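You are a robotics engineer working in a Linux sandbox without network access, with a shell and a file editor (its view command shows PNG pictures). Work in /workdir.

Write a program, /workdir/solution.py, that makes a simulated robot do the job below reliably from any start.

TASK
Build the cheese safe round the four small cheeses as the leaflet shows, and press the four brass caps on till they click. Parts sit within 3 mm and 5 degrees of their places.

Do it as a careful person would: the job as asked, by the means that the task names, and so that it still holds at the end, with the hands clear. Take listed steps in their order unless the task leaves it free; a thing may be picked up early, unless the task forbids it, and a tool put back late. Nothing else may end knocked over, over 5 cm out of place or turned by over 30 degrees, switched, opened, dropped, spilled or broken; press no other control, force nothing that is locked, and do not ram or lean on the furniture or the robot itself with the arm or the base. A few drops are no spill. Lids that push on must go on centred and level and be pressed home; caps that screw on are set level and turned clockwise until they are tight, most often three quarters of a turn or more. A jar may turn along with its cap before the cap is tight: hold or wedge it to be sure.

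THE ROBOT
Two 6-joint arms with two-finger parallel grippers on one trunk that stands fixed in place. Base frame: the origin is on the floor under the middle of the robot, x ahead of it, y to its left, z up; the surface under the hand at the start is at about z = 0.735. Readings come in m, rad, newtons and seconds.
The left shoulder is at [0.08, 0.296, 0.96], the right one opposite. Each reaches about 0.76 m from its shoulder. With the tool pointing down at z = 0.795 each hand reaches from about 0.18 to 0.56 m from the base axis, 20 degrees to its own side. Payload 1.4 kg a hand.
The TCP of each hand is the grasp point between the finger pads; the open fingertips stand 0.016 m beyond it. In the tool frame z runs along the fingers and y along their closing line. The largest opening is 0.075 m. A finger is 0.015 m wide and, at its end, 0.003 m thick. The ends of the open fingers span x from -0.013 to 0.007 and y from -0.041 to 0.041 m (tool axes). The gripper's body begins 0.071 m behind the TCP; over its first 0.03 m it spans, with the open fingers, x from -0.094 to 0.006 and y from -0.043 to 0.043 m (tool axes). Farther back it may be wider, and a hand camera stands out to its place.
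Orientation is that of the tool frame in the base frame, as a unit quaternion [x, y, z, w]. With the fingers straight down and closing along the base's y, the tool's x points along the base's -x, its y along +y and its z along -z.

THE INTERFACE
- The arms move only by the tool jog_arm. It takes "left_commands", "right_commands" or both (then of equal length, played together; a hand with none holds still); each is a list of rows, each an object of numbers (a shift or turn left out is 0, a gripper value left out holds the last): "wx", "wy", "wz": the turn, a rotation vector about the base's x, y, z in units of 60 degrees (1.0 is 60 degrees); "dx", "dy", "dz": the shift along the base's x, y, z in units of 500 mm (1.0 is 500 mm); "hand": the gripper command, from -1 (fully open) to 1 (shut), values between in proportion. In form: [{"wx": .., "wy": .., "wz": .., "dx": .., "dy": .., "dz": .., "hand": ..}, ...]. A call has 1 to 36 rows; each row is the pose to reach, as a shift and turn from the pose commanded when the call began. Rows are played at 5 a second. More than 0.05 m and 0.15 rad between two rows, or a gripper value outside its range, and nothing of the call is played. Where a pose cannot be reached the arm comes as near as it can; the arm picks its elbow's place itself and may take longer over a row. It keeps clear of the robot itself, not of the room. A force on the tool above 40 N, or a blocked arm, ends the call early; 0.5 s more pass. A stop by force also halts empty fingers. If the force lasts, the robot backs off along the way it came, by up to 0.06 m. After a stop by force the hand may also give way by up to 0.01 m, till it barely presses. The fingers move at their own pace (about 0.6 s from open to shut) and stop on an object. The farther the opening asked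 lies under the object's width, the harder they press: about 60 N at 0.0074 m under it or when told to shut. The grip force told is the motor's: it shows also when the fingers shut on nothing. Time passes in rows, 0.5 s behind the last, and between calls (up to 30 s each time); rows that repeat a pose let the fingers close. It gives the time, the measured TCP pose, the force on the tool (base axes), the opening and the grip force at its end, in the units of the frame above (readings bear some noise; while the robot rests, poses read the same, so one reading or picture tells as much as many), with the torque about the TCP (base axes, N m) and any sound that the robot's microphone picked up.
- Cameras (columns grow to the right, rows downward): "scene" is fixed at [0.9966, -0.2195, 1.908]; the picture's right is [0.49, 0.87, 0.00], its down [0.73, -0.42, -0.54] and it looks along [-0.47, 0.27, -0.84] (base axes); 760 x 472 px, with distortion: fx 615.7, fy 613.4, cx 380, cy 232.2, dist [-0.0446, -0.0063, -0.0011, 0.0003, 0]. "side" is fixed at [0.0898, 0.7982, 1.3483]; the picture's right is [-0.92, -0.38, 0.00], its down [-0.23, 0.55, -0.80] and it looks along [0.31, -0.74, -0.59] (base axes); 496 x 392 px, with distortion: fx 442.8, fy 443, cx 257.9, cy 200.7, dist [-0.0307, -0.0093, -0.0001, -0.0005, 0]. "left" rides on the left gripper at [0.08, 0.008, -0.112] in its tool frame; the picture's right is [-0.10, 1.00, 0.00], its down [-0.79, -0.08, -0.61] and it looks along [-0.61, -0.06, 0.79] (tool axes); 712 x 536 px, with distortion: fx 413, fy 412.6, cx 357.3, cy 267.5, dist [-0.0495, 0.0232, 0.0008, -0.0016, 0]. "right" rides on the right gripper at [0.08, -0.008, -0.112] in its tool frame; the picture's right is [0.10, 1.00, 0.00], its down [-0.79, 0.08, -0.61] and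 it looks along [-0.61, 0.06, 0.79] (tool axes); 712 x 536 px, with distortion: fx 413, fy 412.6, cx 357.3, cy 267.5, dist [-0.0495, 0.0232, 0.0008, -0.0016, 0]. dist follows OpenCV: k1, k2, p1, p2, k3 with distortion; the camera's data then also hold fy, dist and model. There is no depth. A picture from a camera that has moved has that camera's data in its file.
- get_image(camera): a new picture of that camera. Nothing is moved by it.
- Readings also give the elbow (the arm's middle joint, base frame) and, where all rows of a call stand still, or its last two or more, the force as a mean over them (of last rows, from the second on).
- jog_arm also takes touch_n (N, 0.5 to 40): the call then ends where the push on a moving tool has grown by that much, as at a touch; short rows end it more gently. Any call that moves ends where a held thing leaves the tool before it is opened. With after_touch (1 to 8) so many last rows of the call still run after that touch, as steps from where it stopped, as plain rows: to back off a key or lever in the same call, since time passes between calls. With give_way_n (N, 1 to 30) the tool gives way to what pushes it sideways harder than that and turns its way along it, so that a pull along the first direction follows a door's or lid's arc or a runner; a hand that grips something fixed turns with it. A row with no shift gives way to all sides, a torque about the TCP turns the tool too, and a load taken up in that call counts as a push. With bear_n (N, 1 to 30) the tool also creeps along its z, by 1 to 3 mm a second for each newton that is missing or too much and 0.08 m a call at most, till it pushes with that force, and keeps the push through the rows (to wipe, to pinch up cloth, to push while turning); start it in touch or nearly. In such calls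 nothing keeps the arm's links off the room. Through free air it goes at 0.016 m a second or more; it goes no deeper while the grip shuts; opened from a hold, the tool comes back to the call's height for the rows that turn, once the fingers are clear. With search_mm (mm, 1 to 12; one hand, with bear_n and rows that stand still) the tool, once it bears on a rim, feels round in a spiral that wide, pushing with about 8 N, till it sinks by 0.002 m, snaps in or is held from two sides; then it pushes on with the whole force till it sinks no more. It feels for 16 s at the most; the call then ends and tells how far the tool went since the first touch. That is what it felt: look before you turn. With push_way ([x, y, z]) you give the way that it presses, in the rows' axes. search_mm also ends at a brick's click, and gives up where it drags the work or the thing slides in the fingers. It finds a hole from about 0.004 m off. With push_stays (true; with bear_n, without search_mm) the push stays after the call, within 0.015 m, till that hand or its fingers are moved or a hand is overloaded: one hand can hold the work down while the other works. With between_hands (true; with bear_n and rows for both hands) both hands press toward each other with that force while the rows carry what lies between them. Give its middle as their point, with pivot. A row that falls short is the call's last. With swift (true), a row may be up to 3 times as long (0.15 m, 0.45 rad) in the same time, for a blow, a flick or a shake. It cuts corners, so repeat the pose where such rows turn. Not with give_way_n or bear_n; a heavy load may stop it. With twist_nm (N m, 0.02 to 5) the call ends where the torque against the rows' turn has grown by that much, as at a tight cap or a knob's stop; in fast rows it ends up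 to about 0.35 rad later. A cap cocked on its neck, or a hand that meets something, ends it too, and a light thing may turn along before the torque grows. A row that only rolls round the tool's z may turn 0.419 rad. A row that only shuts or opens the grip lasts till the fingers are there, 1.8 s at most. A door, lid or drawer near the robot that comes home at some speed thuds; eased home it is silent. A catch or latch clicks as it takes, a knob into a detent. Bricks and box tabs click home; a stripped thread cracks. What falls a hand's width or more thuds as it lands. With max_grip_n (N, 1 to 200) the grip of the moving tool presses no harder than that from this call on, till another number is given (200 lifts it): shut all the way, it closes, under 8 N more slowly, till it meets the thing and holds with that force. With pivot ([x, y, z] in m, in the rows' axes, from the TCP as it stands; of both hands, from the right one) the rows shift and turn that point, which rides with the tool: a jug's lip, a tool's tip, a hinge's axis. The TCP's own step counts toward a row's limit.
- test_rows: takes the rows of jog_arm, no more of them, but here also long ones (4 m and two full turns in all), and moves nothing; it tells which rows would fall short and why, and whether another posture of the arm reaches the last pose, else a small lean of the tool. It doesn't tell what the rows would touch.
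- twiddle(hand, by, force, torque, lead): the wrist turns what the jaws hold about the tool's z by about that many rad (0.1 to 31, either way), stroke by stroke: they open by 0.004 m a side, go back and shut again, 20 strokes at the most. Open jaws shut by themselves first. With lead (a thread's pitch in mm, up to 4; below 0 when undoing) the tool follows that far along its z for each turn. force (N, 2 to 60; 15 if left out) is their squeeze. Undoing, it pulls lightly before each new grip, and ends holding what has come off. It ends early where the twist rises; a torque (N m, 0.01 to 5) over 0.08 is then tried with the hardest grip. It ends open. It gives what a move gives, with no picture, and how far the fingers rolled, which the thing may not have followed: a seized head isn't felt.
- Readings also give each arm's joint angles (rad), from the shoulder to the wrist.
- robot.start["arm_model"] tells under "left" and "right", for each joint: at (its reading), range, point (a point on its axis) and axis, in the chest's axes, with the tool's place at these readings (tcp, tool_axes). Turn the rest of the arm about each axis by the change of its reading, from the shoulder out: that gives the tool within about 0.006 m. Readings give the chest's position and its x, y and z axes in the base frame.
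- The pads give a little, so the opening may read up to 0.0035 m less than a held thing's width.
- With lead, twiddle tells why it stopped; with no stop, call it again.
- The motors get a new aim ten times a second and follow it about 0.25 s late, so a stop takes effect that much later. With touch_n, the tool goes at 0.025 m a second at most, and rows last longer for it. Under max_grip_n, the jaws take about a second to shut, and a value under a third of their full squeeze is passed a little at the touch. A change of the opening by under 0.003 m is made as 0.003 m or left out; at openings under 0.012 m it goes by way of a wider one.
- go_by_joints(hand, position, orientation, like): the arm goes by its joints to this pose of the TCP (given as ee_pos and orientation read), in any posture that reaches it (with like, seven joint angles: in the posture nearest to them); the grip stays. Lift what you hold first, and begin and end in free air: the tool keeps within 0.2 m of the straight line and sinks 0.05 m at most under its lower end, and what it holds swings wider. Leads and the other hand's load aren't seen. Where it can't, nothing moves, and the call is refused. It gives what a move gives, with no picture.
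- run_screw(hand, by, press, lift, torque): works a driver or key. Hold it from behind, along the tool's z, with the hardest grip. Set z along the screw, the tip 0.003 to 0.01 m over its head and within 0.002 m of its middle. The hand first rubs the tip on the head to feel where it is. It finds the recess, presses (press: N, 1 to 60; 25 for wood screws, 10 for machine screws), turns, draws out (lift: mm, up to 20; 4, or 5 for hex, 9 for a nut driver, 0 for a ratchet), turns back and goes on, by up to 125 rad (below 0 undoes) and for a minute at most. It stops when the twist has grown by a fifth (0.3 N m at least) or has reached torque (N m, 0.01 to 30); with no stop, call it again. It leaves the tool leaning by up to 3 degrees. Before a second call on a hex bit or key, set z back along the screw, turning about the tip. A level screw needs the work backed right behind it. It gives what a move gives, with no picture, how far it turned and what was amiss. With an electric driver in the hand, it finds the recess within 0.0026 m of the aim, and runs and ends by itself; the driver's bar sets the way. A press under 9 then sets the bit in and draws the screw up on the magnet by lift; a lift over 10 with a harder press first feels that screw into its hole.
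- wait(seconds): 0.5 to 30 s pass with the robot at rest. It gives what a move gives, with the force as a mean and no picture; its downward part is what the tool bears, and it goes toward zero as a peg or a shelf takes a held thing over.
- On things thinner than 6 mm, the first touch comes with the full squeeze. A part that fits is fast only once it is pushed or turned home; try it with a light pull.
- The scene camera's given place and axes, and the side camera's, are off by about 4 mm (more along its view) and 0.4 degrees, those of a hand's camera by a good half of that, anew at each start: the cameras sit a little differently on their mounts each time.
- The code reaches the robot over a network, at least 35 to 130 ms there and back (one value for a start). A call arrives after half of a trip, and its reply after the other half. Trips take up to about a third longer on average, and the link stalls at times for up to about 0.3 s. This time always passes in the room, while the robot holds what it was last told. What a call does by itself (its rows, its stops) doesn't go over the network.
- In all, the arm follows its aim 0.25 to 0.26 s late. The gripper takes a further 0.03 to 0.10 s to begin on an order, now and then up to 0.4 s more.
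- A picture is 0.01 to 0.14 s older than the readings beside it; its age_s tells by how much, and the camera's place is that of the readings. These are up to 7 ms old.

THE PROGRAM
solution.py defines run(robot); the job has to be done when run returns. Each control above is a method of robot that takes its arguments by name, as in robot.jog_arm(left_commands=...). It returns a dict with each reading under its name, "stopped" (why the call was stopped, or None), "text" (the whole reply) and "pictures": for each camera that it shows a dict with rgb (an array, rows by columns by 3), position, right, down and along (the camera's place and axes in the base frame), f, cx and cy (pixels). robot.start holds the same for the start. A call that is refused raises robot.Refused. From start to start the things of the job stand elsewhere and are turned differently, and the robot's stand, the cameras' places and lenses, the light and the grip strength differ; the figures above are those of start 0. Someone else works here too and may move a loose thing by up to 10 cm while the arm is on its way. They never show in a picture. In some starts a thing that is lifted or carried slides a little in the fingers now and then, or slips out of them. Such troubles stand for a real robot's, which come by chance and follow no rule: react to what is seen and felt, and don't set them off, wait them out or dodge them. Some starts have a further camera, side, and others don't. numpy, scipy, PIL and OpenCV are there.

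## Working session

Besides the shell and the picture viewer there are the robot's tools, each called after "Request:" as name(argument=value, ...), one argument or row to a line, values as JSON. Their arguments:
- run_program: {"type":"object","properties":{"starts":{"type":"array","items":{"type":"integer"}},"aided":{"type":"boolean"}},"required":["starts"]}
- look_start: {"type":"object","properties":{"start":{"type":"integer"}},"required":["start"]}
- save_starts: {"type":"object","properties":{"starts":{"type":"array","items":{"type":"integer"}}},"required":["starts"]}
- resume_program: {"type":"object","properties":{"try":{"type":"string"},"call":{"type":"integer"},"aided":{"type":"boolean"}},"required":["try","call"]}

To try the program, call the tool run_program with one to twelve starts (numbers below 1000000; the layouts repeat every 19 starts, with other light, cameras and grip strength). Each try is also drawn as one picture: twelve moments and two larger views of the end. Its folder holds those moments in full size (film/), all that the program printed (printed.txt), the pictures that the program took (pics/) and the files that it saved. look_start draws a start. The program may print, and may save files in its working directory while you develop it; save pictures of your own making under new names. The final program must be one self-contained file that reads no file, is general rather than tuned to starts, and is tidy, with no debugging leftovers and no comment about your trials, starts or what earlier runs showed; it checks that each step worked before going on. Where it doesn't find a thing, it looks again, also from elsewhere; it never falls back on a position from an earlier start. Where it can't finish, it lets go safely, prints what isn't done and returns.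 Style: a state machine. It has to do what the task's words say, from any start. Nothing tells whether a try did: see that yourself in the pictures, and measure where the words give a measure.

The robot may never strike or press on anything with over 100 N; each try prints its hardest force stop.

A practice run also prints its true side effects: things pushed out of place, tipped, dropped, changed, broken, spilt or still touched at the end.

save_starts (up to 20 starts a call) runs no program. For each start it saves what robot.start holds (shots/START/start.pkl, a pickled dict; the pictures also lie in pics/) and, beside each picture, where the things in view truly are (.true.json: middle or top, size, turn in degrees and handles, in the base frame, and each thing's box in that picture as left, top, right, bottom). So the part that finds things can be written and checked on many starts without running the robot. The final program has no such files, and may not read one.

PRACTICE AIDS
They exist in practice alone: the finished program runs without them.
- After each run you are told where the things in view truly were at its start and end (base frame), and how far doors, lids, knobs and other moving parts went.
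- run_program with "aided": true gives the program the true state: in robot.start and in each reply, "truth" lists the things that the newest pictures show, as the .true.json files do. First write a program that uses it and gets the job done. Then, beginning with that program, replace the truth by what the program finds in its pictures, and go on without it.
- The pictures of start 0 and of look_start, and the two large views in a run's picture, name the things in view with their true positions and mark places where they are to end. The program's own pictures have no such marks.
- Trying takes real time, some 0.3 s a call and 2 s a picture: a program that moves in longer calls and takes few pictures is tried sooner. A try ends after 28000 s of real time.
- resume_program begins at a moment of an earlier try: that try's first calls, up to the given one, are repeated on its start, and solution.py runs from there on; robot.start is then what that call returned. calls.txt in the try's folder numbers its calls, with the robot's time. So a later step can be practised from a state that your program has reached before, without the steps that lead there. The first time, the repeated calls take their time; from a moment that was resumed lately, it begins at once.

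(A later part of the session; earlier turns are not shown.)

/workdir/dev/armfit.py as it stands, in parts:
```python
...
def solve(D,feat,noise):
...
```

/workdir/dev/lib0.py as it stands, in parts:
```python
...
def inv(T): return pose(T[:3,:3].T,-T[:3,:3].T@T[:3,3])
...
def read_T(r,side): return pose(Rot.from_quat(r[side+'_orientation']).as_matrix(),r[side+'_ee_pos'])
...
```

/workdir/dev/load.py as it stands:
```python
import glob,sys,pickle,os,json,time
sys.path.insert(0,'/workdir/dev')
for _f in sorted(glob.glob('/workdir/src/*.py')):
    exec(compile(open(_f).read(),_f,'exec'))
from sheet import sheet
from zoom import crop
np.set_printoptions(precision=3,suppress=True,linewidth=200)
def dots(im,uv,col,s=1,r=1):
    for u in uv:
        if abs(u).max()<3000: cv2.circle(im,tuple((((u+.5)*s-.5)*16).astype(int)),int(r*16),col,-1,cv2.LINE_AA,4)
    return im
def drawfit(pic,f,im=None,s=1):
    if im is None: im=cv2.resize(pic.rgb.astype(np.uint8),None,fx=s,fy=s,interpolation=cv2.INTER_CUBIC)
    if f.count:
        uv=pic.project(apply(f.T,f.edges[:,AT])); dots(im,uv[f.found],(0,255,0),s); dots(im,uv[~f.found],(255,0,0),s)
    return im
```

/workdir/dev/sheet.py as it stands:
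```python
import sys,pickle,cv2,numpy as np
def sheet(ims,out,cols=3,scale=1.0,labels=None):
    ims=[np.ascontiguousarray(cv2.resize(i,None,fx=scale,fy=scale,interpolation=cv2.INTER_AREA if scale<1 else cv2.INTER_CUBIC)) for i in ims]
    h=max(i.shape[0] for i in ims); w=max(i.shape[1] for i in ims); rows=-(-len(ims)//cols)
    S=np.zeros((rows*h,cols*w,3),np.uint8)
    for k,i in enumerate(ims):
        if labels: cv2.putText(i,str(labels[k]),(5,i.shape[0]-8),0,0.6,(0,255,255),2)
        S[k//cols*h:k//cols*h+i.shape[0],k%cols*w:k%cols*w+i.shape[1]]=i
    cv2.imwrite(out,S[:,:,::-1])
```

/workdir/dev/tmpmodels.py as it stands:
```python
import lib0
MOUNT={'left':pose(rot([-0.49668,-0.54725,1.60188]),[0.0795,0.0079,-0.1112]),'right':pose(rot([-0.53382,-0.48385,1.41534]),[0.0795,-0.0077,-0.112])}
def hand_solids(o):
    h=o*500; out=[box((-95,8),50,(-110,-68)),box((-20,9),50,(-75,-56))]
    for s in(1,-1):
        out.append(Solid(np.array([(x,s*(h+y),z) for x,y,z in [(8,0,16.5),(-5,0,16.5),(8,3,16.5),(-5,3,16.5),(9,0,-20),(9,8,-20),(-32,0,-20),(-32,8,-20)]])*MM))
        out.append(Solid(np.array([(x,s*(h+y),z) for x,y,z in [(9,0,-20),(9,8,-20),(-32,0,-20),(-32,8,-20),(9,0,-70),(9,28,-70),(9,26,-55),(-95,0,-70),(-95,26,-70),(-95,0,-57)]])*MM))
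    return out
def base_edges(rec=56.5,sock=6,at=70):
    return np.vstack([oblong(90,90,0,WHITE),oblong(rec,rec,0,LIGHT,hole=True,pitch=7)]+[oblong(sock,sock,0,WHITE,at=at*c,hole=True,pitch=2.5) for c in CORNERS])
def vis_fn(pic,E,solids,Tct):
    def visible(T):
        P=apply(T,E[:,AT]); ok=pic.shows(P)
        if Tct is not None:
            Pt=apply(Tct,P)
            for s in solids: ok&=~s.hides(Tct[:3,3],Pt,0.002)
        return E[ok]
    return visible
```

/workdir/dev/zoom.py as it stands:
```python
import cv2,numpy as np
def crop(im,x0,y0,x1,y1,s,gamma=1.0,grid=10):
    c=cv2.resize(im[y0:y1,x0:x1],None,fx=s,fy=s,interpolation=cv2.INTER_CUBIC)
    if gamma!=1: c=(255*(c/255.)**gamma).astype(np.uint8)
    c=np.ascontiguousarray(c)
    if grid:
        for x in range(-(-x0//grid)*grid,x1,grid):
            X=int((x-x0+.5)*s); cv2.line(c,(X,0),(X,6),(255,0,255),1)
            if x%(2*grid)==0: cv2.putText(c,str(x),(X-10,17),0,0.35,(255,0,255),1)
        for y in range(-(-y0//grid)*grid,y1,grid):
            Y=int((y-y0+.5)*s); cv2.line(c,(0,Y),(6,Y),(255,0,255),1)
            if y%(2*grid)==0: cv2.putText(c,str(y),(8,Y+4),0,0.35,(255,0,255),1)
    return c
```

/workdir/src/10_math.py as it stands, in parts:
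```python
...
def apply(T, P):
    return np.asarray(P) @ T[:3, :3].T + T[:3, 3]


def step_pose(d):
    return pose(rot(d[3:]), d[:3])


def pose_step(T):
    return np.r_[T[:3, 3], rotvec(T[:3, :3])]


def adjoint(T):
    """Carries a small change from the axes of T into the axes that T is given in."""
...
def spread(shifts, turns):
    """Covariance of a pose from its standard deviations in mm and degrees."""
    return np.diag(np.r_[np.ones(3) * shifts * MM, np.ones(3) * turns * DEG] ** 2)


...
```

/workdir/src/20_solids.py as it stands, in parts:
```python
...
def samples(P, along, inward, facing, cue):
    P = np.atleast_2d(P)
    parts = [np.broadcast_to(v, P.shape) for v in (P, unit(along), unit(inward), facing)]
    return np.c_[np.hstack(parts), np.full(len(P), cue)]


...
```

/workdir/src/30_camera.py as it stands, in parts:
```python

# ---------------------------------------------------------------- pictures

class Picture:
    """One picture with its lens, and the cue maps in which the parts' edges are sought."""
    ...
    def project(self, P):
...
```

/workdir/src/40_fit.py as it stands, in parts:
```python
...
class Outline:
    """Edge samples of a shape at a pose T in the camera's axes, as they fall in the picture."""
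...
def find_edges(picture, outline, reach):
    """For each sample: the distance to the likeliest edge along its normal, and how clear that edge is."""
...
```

View /workdir/v/a.png

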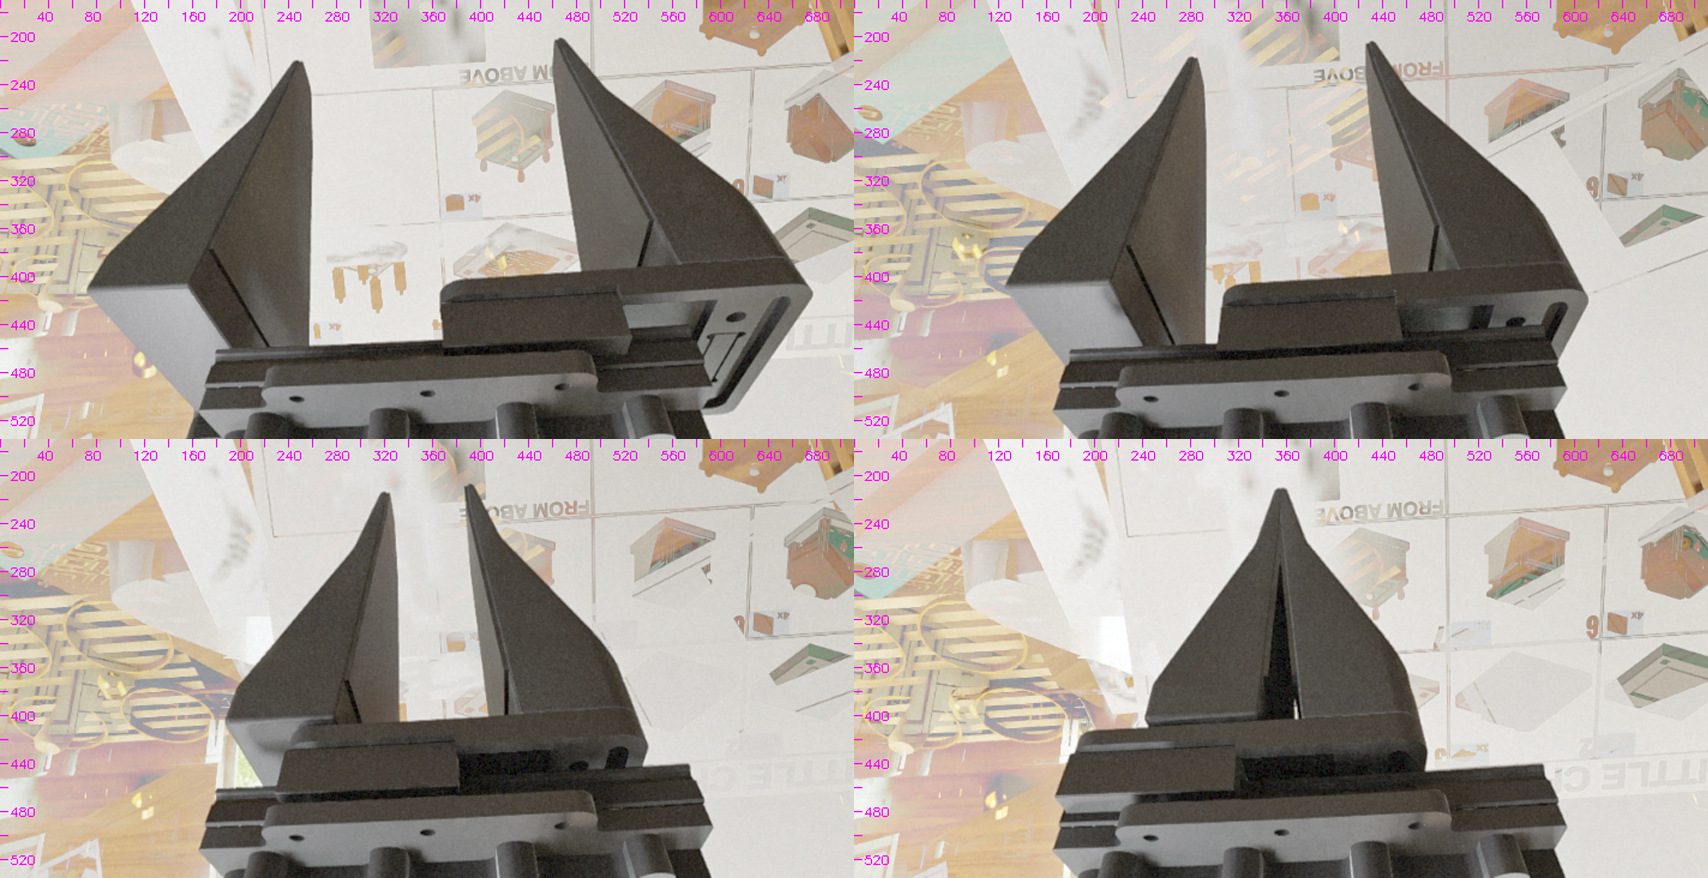

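```bash
cd /workdir; cat > dev/t.py <<'E'
exec(open('/workdir/dev/load.py').read()); exec(open('/workdir/dev/tmpmodels.py').read())
L=pickle.load(open('runs/004_start0/log.pkl','rb'))
ims=[]
for i in range(14,len(L['R'])):
    x=L['R'][i]; pic=Picture('right',x['pic']); im=(255*(x['pic']['rgb']/255.)**0.6).astype(np.uint8).copy()
    T=inv(pic.given)@lib0.read_T(x['last'],'left')
    for s in hand_solids(0.075): dots(im,pic.project(apply(T,s.corners)),(255,0,0),1,2)
    ims.append(im)
sheet(ims,'v/a.png',3,0.8)
E
python dev/t.py
```

```text
(no output)
```

View /workdir/v/a.png

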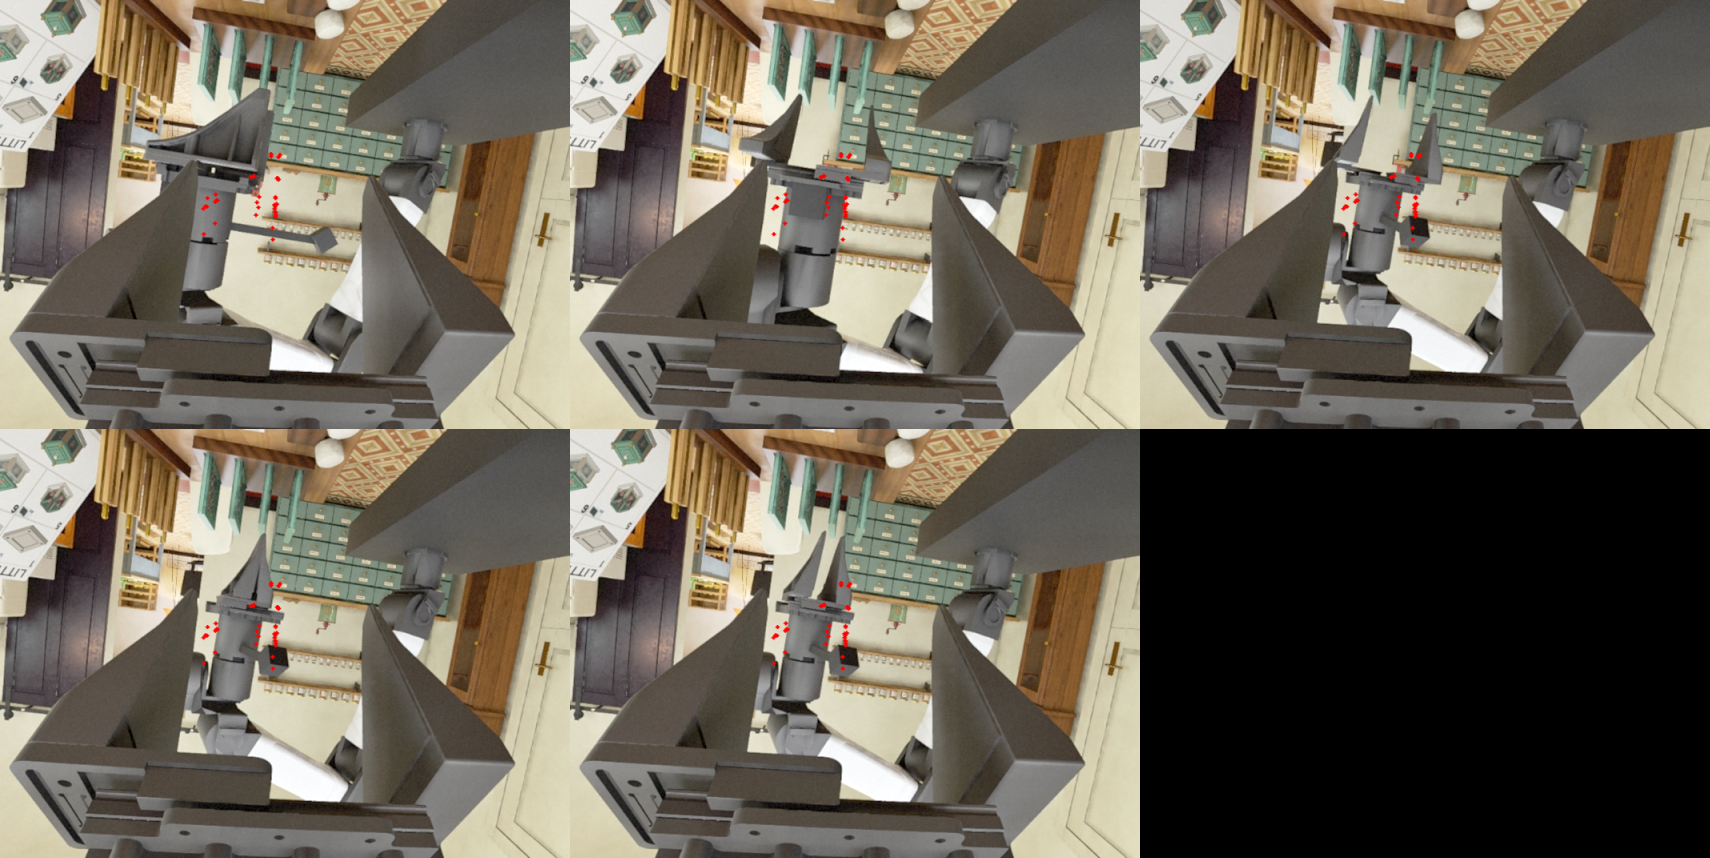

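```bash
cd /workdir; cat > dev/fingerfit.py <<'E'
exec(open('/workdir/dev/load.py').read()); exec(open('/workdir/dev/tmpmodels.py').read())
L=pickle.load(open('runs/007_start0/log.pkl','rb'))
items=[]
for k,side in (('L','left'),('R','right')):
    for x in L[k]: items.append(dict(key=(0,side),pic=Picture(side,x['pic']),o=x['last'][side+'_opening'],w=1.0))
for s in range(19):
    st=pickle.load(open(f'shots/{s}/start.pkl','rb'))
    for side in SIDES: items.append(dict(key=(s,side),pic=Picture(side,st['pictures'][side]),o=st[side+'_opening'],w=0.3))
A=np.array([(7,1.0,15.5),(8.7,1.5,10.6),(8.7,3.7,-2.2),(8.7,6,-14),(8.7,14,-31),(8.7,22,-47),(8.7,24,-56)])
B=np.array([(5,0,16.6),(-3.4,0,16.6),(-9.5,0,11.3),(-20,0,2),(-35,0.5,-11),(-60,1.5,-30),(-90,3,-53)])
C=np.array([(8.7,-20,-57.5),(8.7,20,-57.5)])
V0=np.vstack([A,B]); nA=len(A)
def model(V,o):
    E=[]
    for s in(1,-1):
        m=lambda v:np.array([v[0],s*(v[1]+o*500),v[2]])
        for i in range(nA-1):
            t=np.linspace(.15,.85,4)[:,None]; a,b=m(V[i]),m(V[i+1]); E.append(samples((a+(b-a)*t)*MM,b-a,(0,-s,0),(0,0,0),DARK))
        if o>0.015:
          for i in range(nA+(1 if o<0.04 else 0),len(V)-1):
            t=np.linspace(.15,.85,4)[:,None]; a,b=m(V[i]),m(V[i+1]); E.append(samples((a+(b-a)*t)*MM,b-a,(0,s,0),(0,0,0),DARK))
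        a,b=m(V[nA]),m(V[0]); t=np.array([[.4],[.6]])
        E.append(samples((m(np.array([V[nA][0],0.3,V[nA][2]]))+np.array([0,s*.5,0])*t)*MM,(0,1,0),(0,0,-1),(0,0,0),DARK))
    return np.vstack(E)
keys=sorted({i['key'] for i in items}); X={k:np.zeros(6) for k in keys}; V=V0.copy()
cov=spread(2,.35); rng=np.random.default_rng(0)
def keep(I,E,T):
    uv=I['pic'].project(apply(T,E[:,AT])); return uv[:,1]<385
for k in keys:
    I=[i for i in items if i['key']==k][0]; E=model(V,I['o']); T0=inv(MOUNT[k[1]])
    A_=adjoint(MOUNT[k[1]])
    f=Fit(I['pic'],lambda T:E[keep(I,E,T)],T0,A_@cov@A_.T,rng); X[k]=pose_step(inv(T0)@f.T)
for it in range(10):
    n=V.size; N=n+6*len(keys); H=np.zeros((N,N)); g=np.zeros(N); rs=[]
    pv=np.ones_like(V)*3.; pv[1:nA,2]=1.5; pv[nA+2:,2]=.3; pv[nA:nA+4,1]=.1
    H[:n,:n]=np.diag(1/pv.ravel()**2); g[:n]=(V0-V).ravel()/pv.ravel()**2
    for j,k in enumerate(keys):
        A_=adjoint(MOUNT[k[1]]); P=np.linalg.inv(A_@cov@A_.T); sl=slice(n+6*j,n+6*j+6); H[sl,sl]+=P; g[sl]-=P@X[k]
    for I in items:
        k=I['key']; T=inv(MOUNT[k[1]])@step_pose(X[k]); E=model(V,I['o']); ok=keep(I,E,T); o=Outline(I['pic'],E[ok],T)
        off,clear=find_edges(I['pic'],o,3 if it<4 else 1.5); J=np.zeros((ok.sum(),N))
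        for a in range(n):
            W=V.copy(); W.flat[a]+=.05; J[:,a]=((I['pic'].project(apply(T,model(W,I['o'])[ok][:,AT]))-o.uv)*o.normal).sum(1)/.05
        j=keys.index(k); J[:,n+6*j:n+6*j+6]=o.slope
        w=clear/(1+(off/(2 if it<4 else .6))**2)**2/.3**2/3; H+=J.T@(J*w[:,None]); g+=J.T@(w*off); rs.append(off[clear>.5]); I['r']=(o.uv,off,clear)
    d=np.linalg.solve(H,g); V+=d[:n].reshape(V.shape)
    for j,k in enumerate(keys): X[k]=X[k]+d[n+6*j:n+6*j+6]
    r=np.concatenate(rs); print(it,len(r),np.median(abs(r)),r.std())
print(np.c_[V,np.sqrt(np.diag(np.linalg.inv(H)))[:n].reshape(V.shape)].round(2))
for side in SIDES:
    D=np.array([pose_step(inv(MOUNT[side])@inv(inv(MOUNT[side])@step_pose(X[k]))) for k in keys if k[1]==side])*[1e3,1e3,1e3,57.3,57.3,57.3]
    print(side,D.mean(0),D.std(0),D[0])
pickle.dump((V,X),open('dev/finger.pkl','wb'))
ims=[]
for I in (items[0],items[2],items[13],items[30]):
    uv,off,c=I['r']; im=cv2.resize(I['pic'].rgb.astype(np.uint8),None,fx=1.3,fy=1.3); dots(im,uv[(c>.3)&(abs(off)<.5)],(0,255,0),1.3); dots(im,uv[(c<=.3)|(abs(off)>=.5)],(255,0,0),1.3); ims.append(im[230:560])
sheet(ims,'v/a.png',2)
E
python dev/fingerfit.py
```

```text
0 4283 0.5334973633289337 1.4460505751289363
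1 4541 0.33298350870609283 1.1597094760645221
2 4732 0.23722841124981642 0.9836675899387006
3 4573 0.20040259510278702 0.9645996107684689
4 4493 0.18756993114948273 0.6413048014103832
5 4437 0.14866352826356888 0.6391400710373939
6 4358 0.11716284602880478 0.625521374388722
7 4295 0.10344792902469635 0.5467045579312563
8 4289 0.10212157666683197 0.5383403583544406
9 4255 0.09890854358673096 0.49695837125206166
[[  5.25   1.85  13.61   2.3    0.66   1.87]
 [  6.73   2.63  12.89   0.36   0.08   0.43]
 [  6.01   5.67  -0.99   0.34   0.22   1.11]
 [  6.41   7.38 -12.24   0.33   0.06   0.32]
 [  6.44  15.22 -30.94   0.33   0.62   1.45]
 [  6.64  21.37 -46.14   0.34   0.55   1.36]
 [  6.86  25.12 -55.9    0.37   0.61   1.47]
 [  5.78  -0.02  15.1    0.35   0.07   0.36]
 [ -4.71  -0.02  15.05   0.37   0.05   0.32]
 [ -8.25  -0.    11.28   0.53   0.04   0.3 ]
 [-16.99   0.01   1.81   0.44   0.04   0.27]
 [-28.24   0.71 -11.07   0.54   0.06   0.3 ]
 [-46.29   2.03 -30.13   0.77   0.12   0.3 ]
 [-90.     3.   -53.     3.     3.     0.3 ]]
left [ 0.0439 -0.171  -1.1503  0.0084 -0.0447 -0.1092] [1.073  1.7501 3.1774 0.1436 0.1086 0.1991] [-0.3436  1.2027 -1.4912  0.0377  0.0767 -0.0239]
right [-0.3854 -0.0604  1.6125  0.0129  0.0068 -0.0198] [1.048  0.9005 2.7398 0.1454 0.0967 0.1216] [ 1.3716  0.179   2.6405 -0.073  -0.0052 -0.1284]
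```

View /workdir/v/a.png

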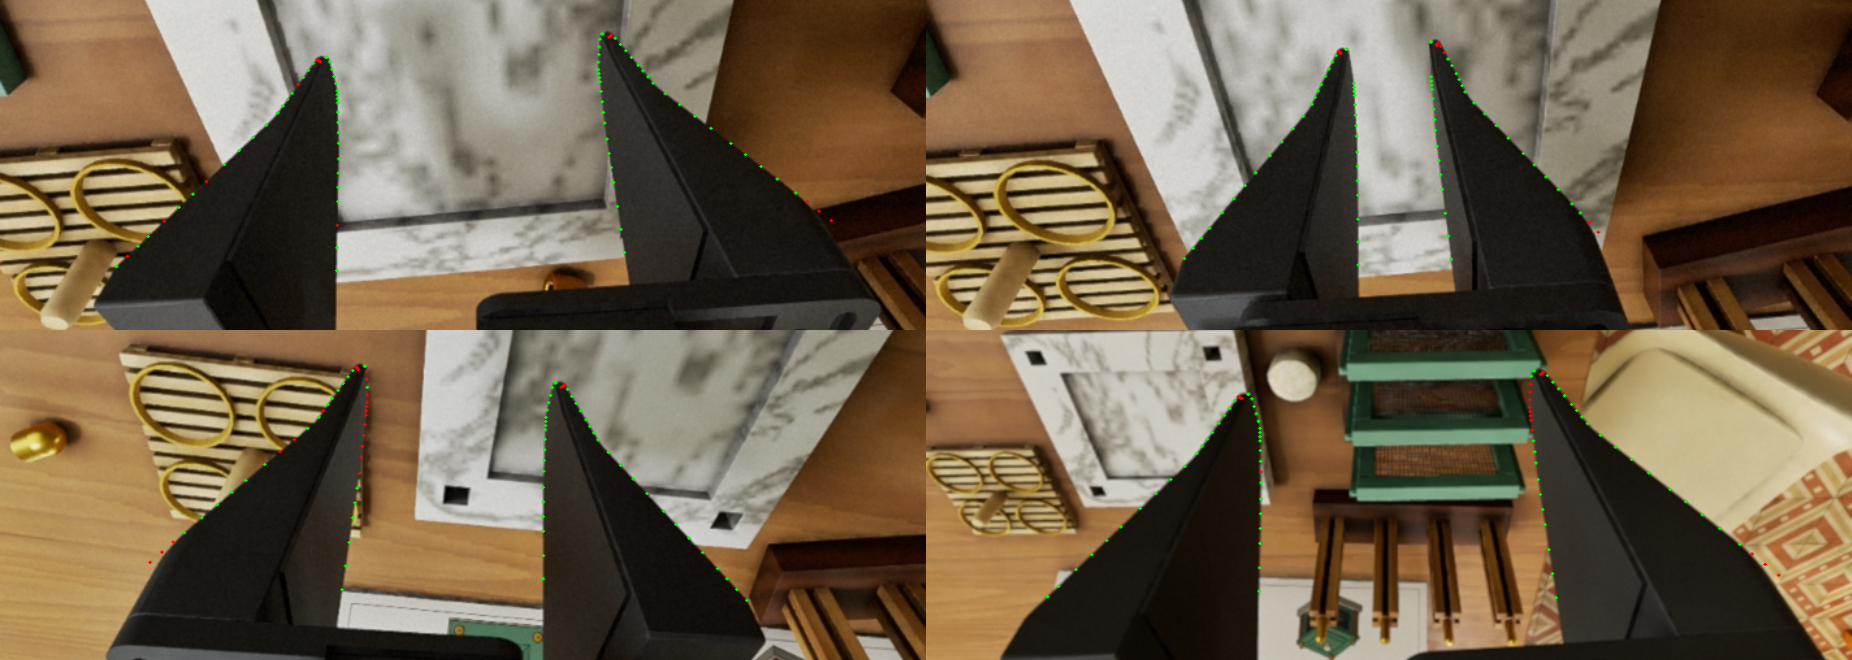

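```bash
cd /workdir; sed -i 's/^A=np.array(.*/A=np.array([(6.5,2.4,14.5),(6.5,4.9,1),(6.5,7.4,-12.3),(6.5,14.4,-29),(6.5,20.5,-44)])/; s/^B=np.array(.*/B=np.array([(5.8,0,15.3),(-4.7,0,15.3),(-8.25,0,11.3),(-17,0,1.8),(-28.2,0.7,-11),(-46.3,2,-30)])/; s/pv\[1:nA,2\]=1.5;/pv[:nA,2]=.05; pv[2,2]=1; pv[:nA,0]=.05;/' dev/fingerfit.py; cat >> dev/fingerfit.py <<'E'
for side in SIDES:
    D=[];G=[]
    for s in range(19):
        st=pickle.load(open(f'shots/{s}/start.pkl','rb')); k=(s,side)
        D.append(pose_step(inv(inv(MOUNT[side])@step_pose(X[k]))@inv(MOUNT[side])@np.eye(4))); 
        Tc=inv(inv(MOUNT[side])@step_pose(X[k])); g=inv(lib0.read_T(st,side))@Picture(side,st['pictures'][side]).given
        D[-1]=pose_step(inv(MOUNT[side])@Tc); G.append(pose_step(inv(MOUNT[side])@g))
    D=np.array(D)*[1e3,1e3,1e3,57.3,57.3,57.3]; G=np.array(G)*[1e3,1e3,1e3,57.3,57.3,57.3]
    print(side,'given sd',G.std(0),'mean',G.mean(0),'corr',np.array([np.corrcoef(D[:,i],G[:,i])[0,1] for i in range(6)]))
E
python dev/fingerfit.py | tail -18
```

```text
7 3882 0.08810838311910629 0.49547885946207126
8 3880 0.08756117522716522 0.4904578800247694
9 3874 0.08771923184394836 0.4773991188699297
[[  6.49   2.67  14.5    0.05   0.08   0.05]
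 [  6.45   5.08   1.     0.05   0.07   0.05]
 [  6.49   7.41 -12.2    0.05   0.05   0.3 ]
 [  6.55  14.4  -29.     0.05   0.13   0.05]
 [  6.52  20.7  -44.     0.05   0.14   0.05]
 [  5.96  -0.02  15.     0.15   0.07   0.36]
 [ -4.54  -0.02  14.98   0.19   0.05   0.33]
 [ -8.01   0.    11.3    0.45   0.04   0.3 ]
 [-16.84   0.     1.65   0.33   0.04   0.27]
 [-28.07   0.72 -11.     0.45   0.06   0.3 ]
 [-45.38   1.91 -30.01   0.67   0.11   0.3 ]]
left [ 0.0437 -0.2207 -1.0747  0.0485 -0.0294 -0.075 ] [1.0929 1.5448 3.3089 0.1338 0.1024 0.11  ] [-0.3998  1.1516 -1.6384  0.0461  0.0926 -0.0241]
right [-0.3606  0.0165  1.4448  0.0749  0.0035 -0.0148] [1.0628 0.9029 2.741  0.1429 0.0896 0.1223] [ 1.4507  0.1626  2.5061 -0.0472 -0.0287 -0.1218]
left given sd [0.5201 0.4401 0.3596 0.0572 0.0812 0.0503] mean [-0.004  -0.0359 -0.0124 -0.     -0.0001 -0.0003] corr [-0.1609 -0.058   0.4017  0.4733 -0.2735  0.0883]
right given sd [0.454  0.4137 0.319  0.0479 0.0631 0.0588] mean [ 0.0062 -0.0158  0.0028  0.0001  0.0002 -0.0003] corr [ 0.32   -0.0281  0.4085 -0.3433 -0.1955 -0.1683]
```

```bash
cd /workdir; cat > dev/t.py <<'E'
exec(open('/workdir/dev/load.py').read())
L=pickle.load(open('runs/004_start0/log.pkl','rb'))
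g=lambda k,i:L[k][i]['pic']['rgb']
sheet([crop(g('R',3),290,0,570,200,3,0.8),crop(g('R',10),450,170,712,370,3,0.8),crop(g('R',6),210,0,560,220,2.4,.8),crop(g('R',10),200,220,470,420,3,.8)],'v/a.png',2)
E
python dev/t.py
```

```text
(no output)
```

View /workdir/v/a.png

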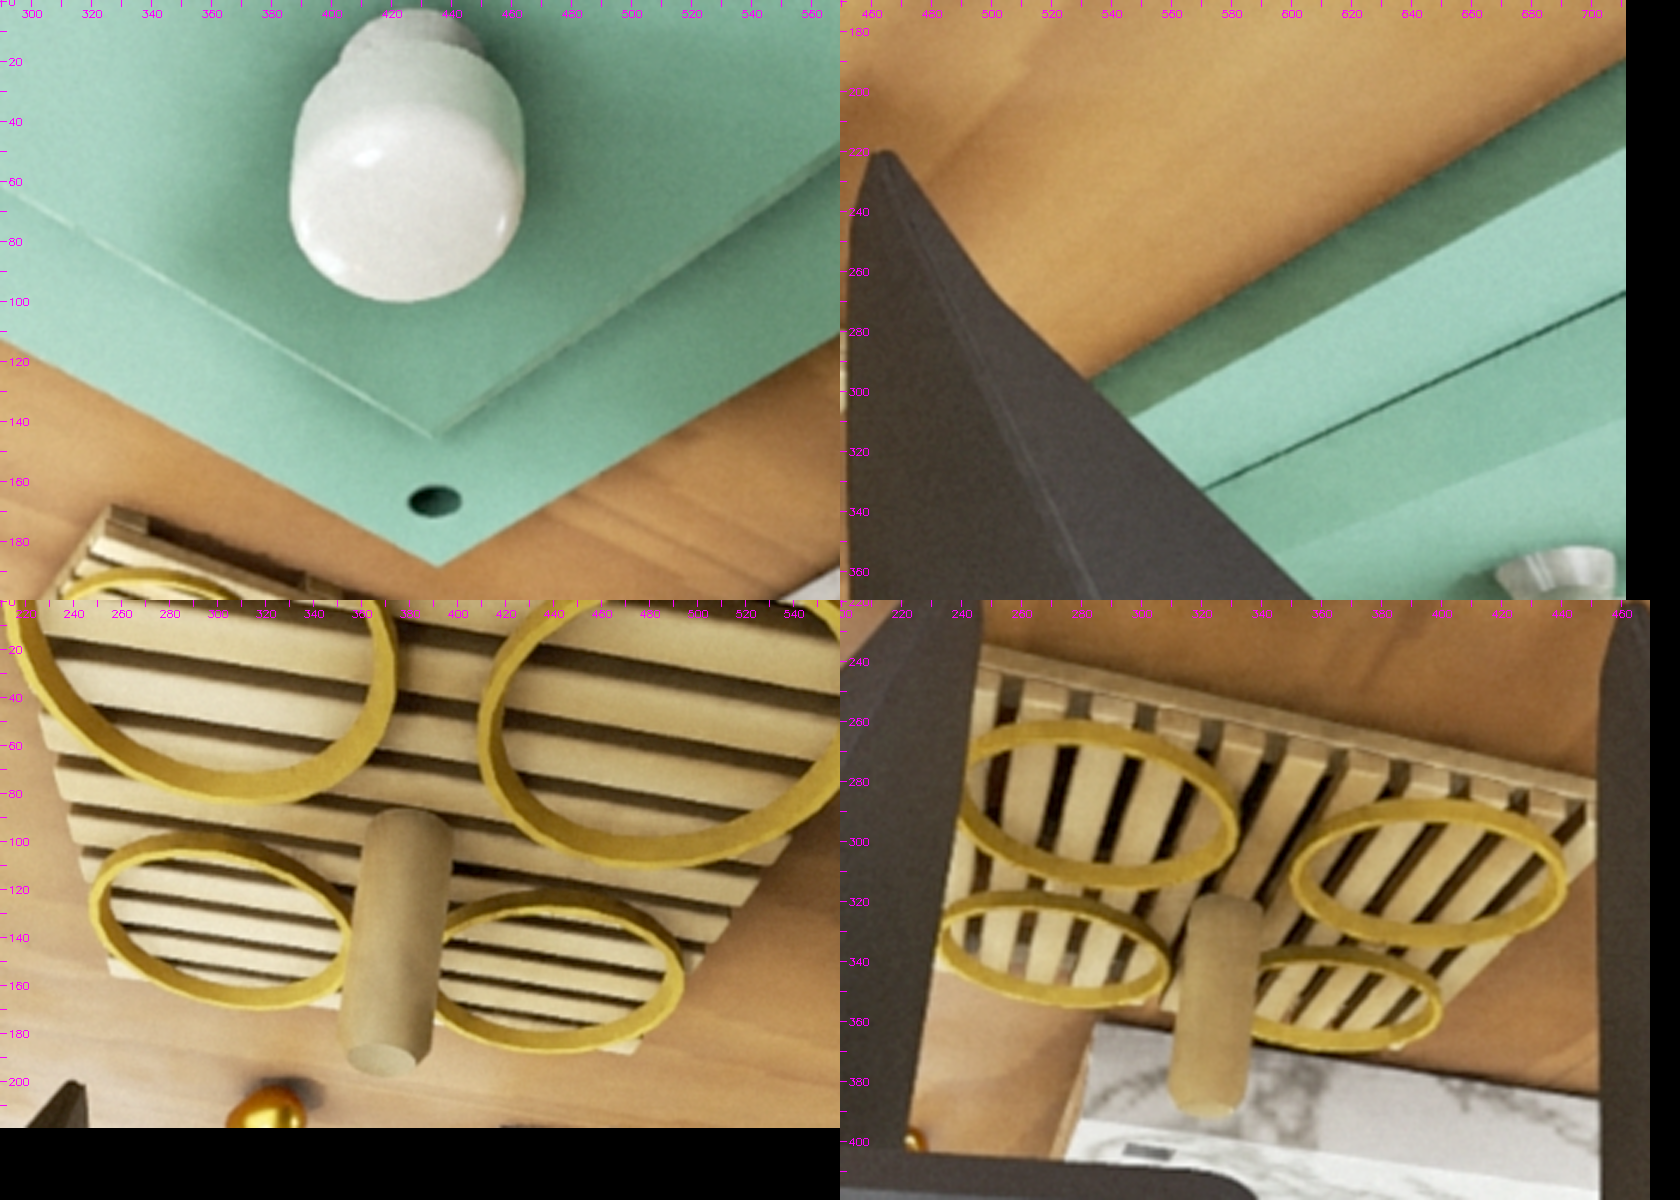

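```bash
cd /workdir; cat > dev/t.py <<'E'
exec(open('/workdir/dev/load.py').read())
L=pickle.load(open('runs/004_start0/log.pkl','rb'))
g=lambda k,i:L[k][i]['pic']['rgb']
sheet([crop(g('L',12),70,0,350,180,3,0.6),crop(g('L',10),280,0,560,220,3,0.6),crop(g('L',16),150,40,430,260,3,.6),crop(g('L',15),200,50,560,280,2.3,.6)],'v/a.png',2)
sheet([crop(g('L',20),0,50,140,180,4,1),crop(g('L',20),190,70,330,200,4,1),crop(g('L',20),530,0,670,110,4,1),crop(g('R',8),310,140,430,240,4.6,1),crop(g('R',10),310,130,430,230,4.6,1),crop(g('R',9),290,130,410,230,4.6,1)],'v/b.png',3)
E
python dev/t.py
```

```text
(no output)
```

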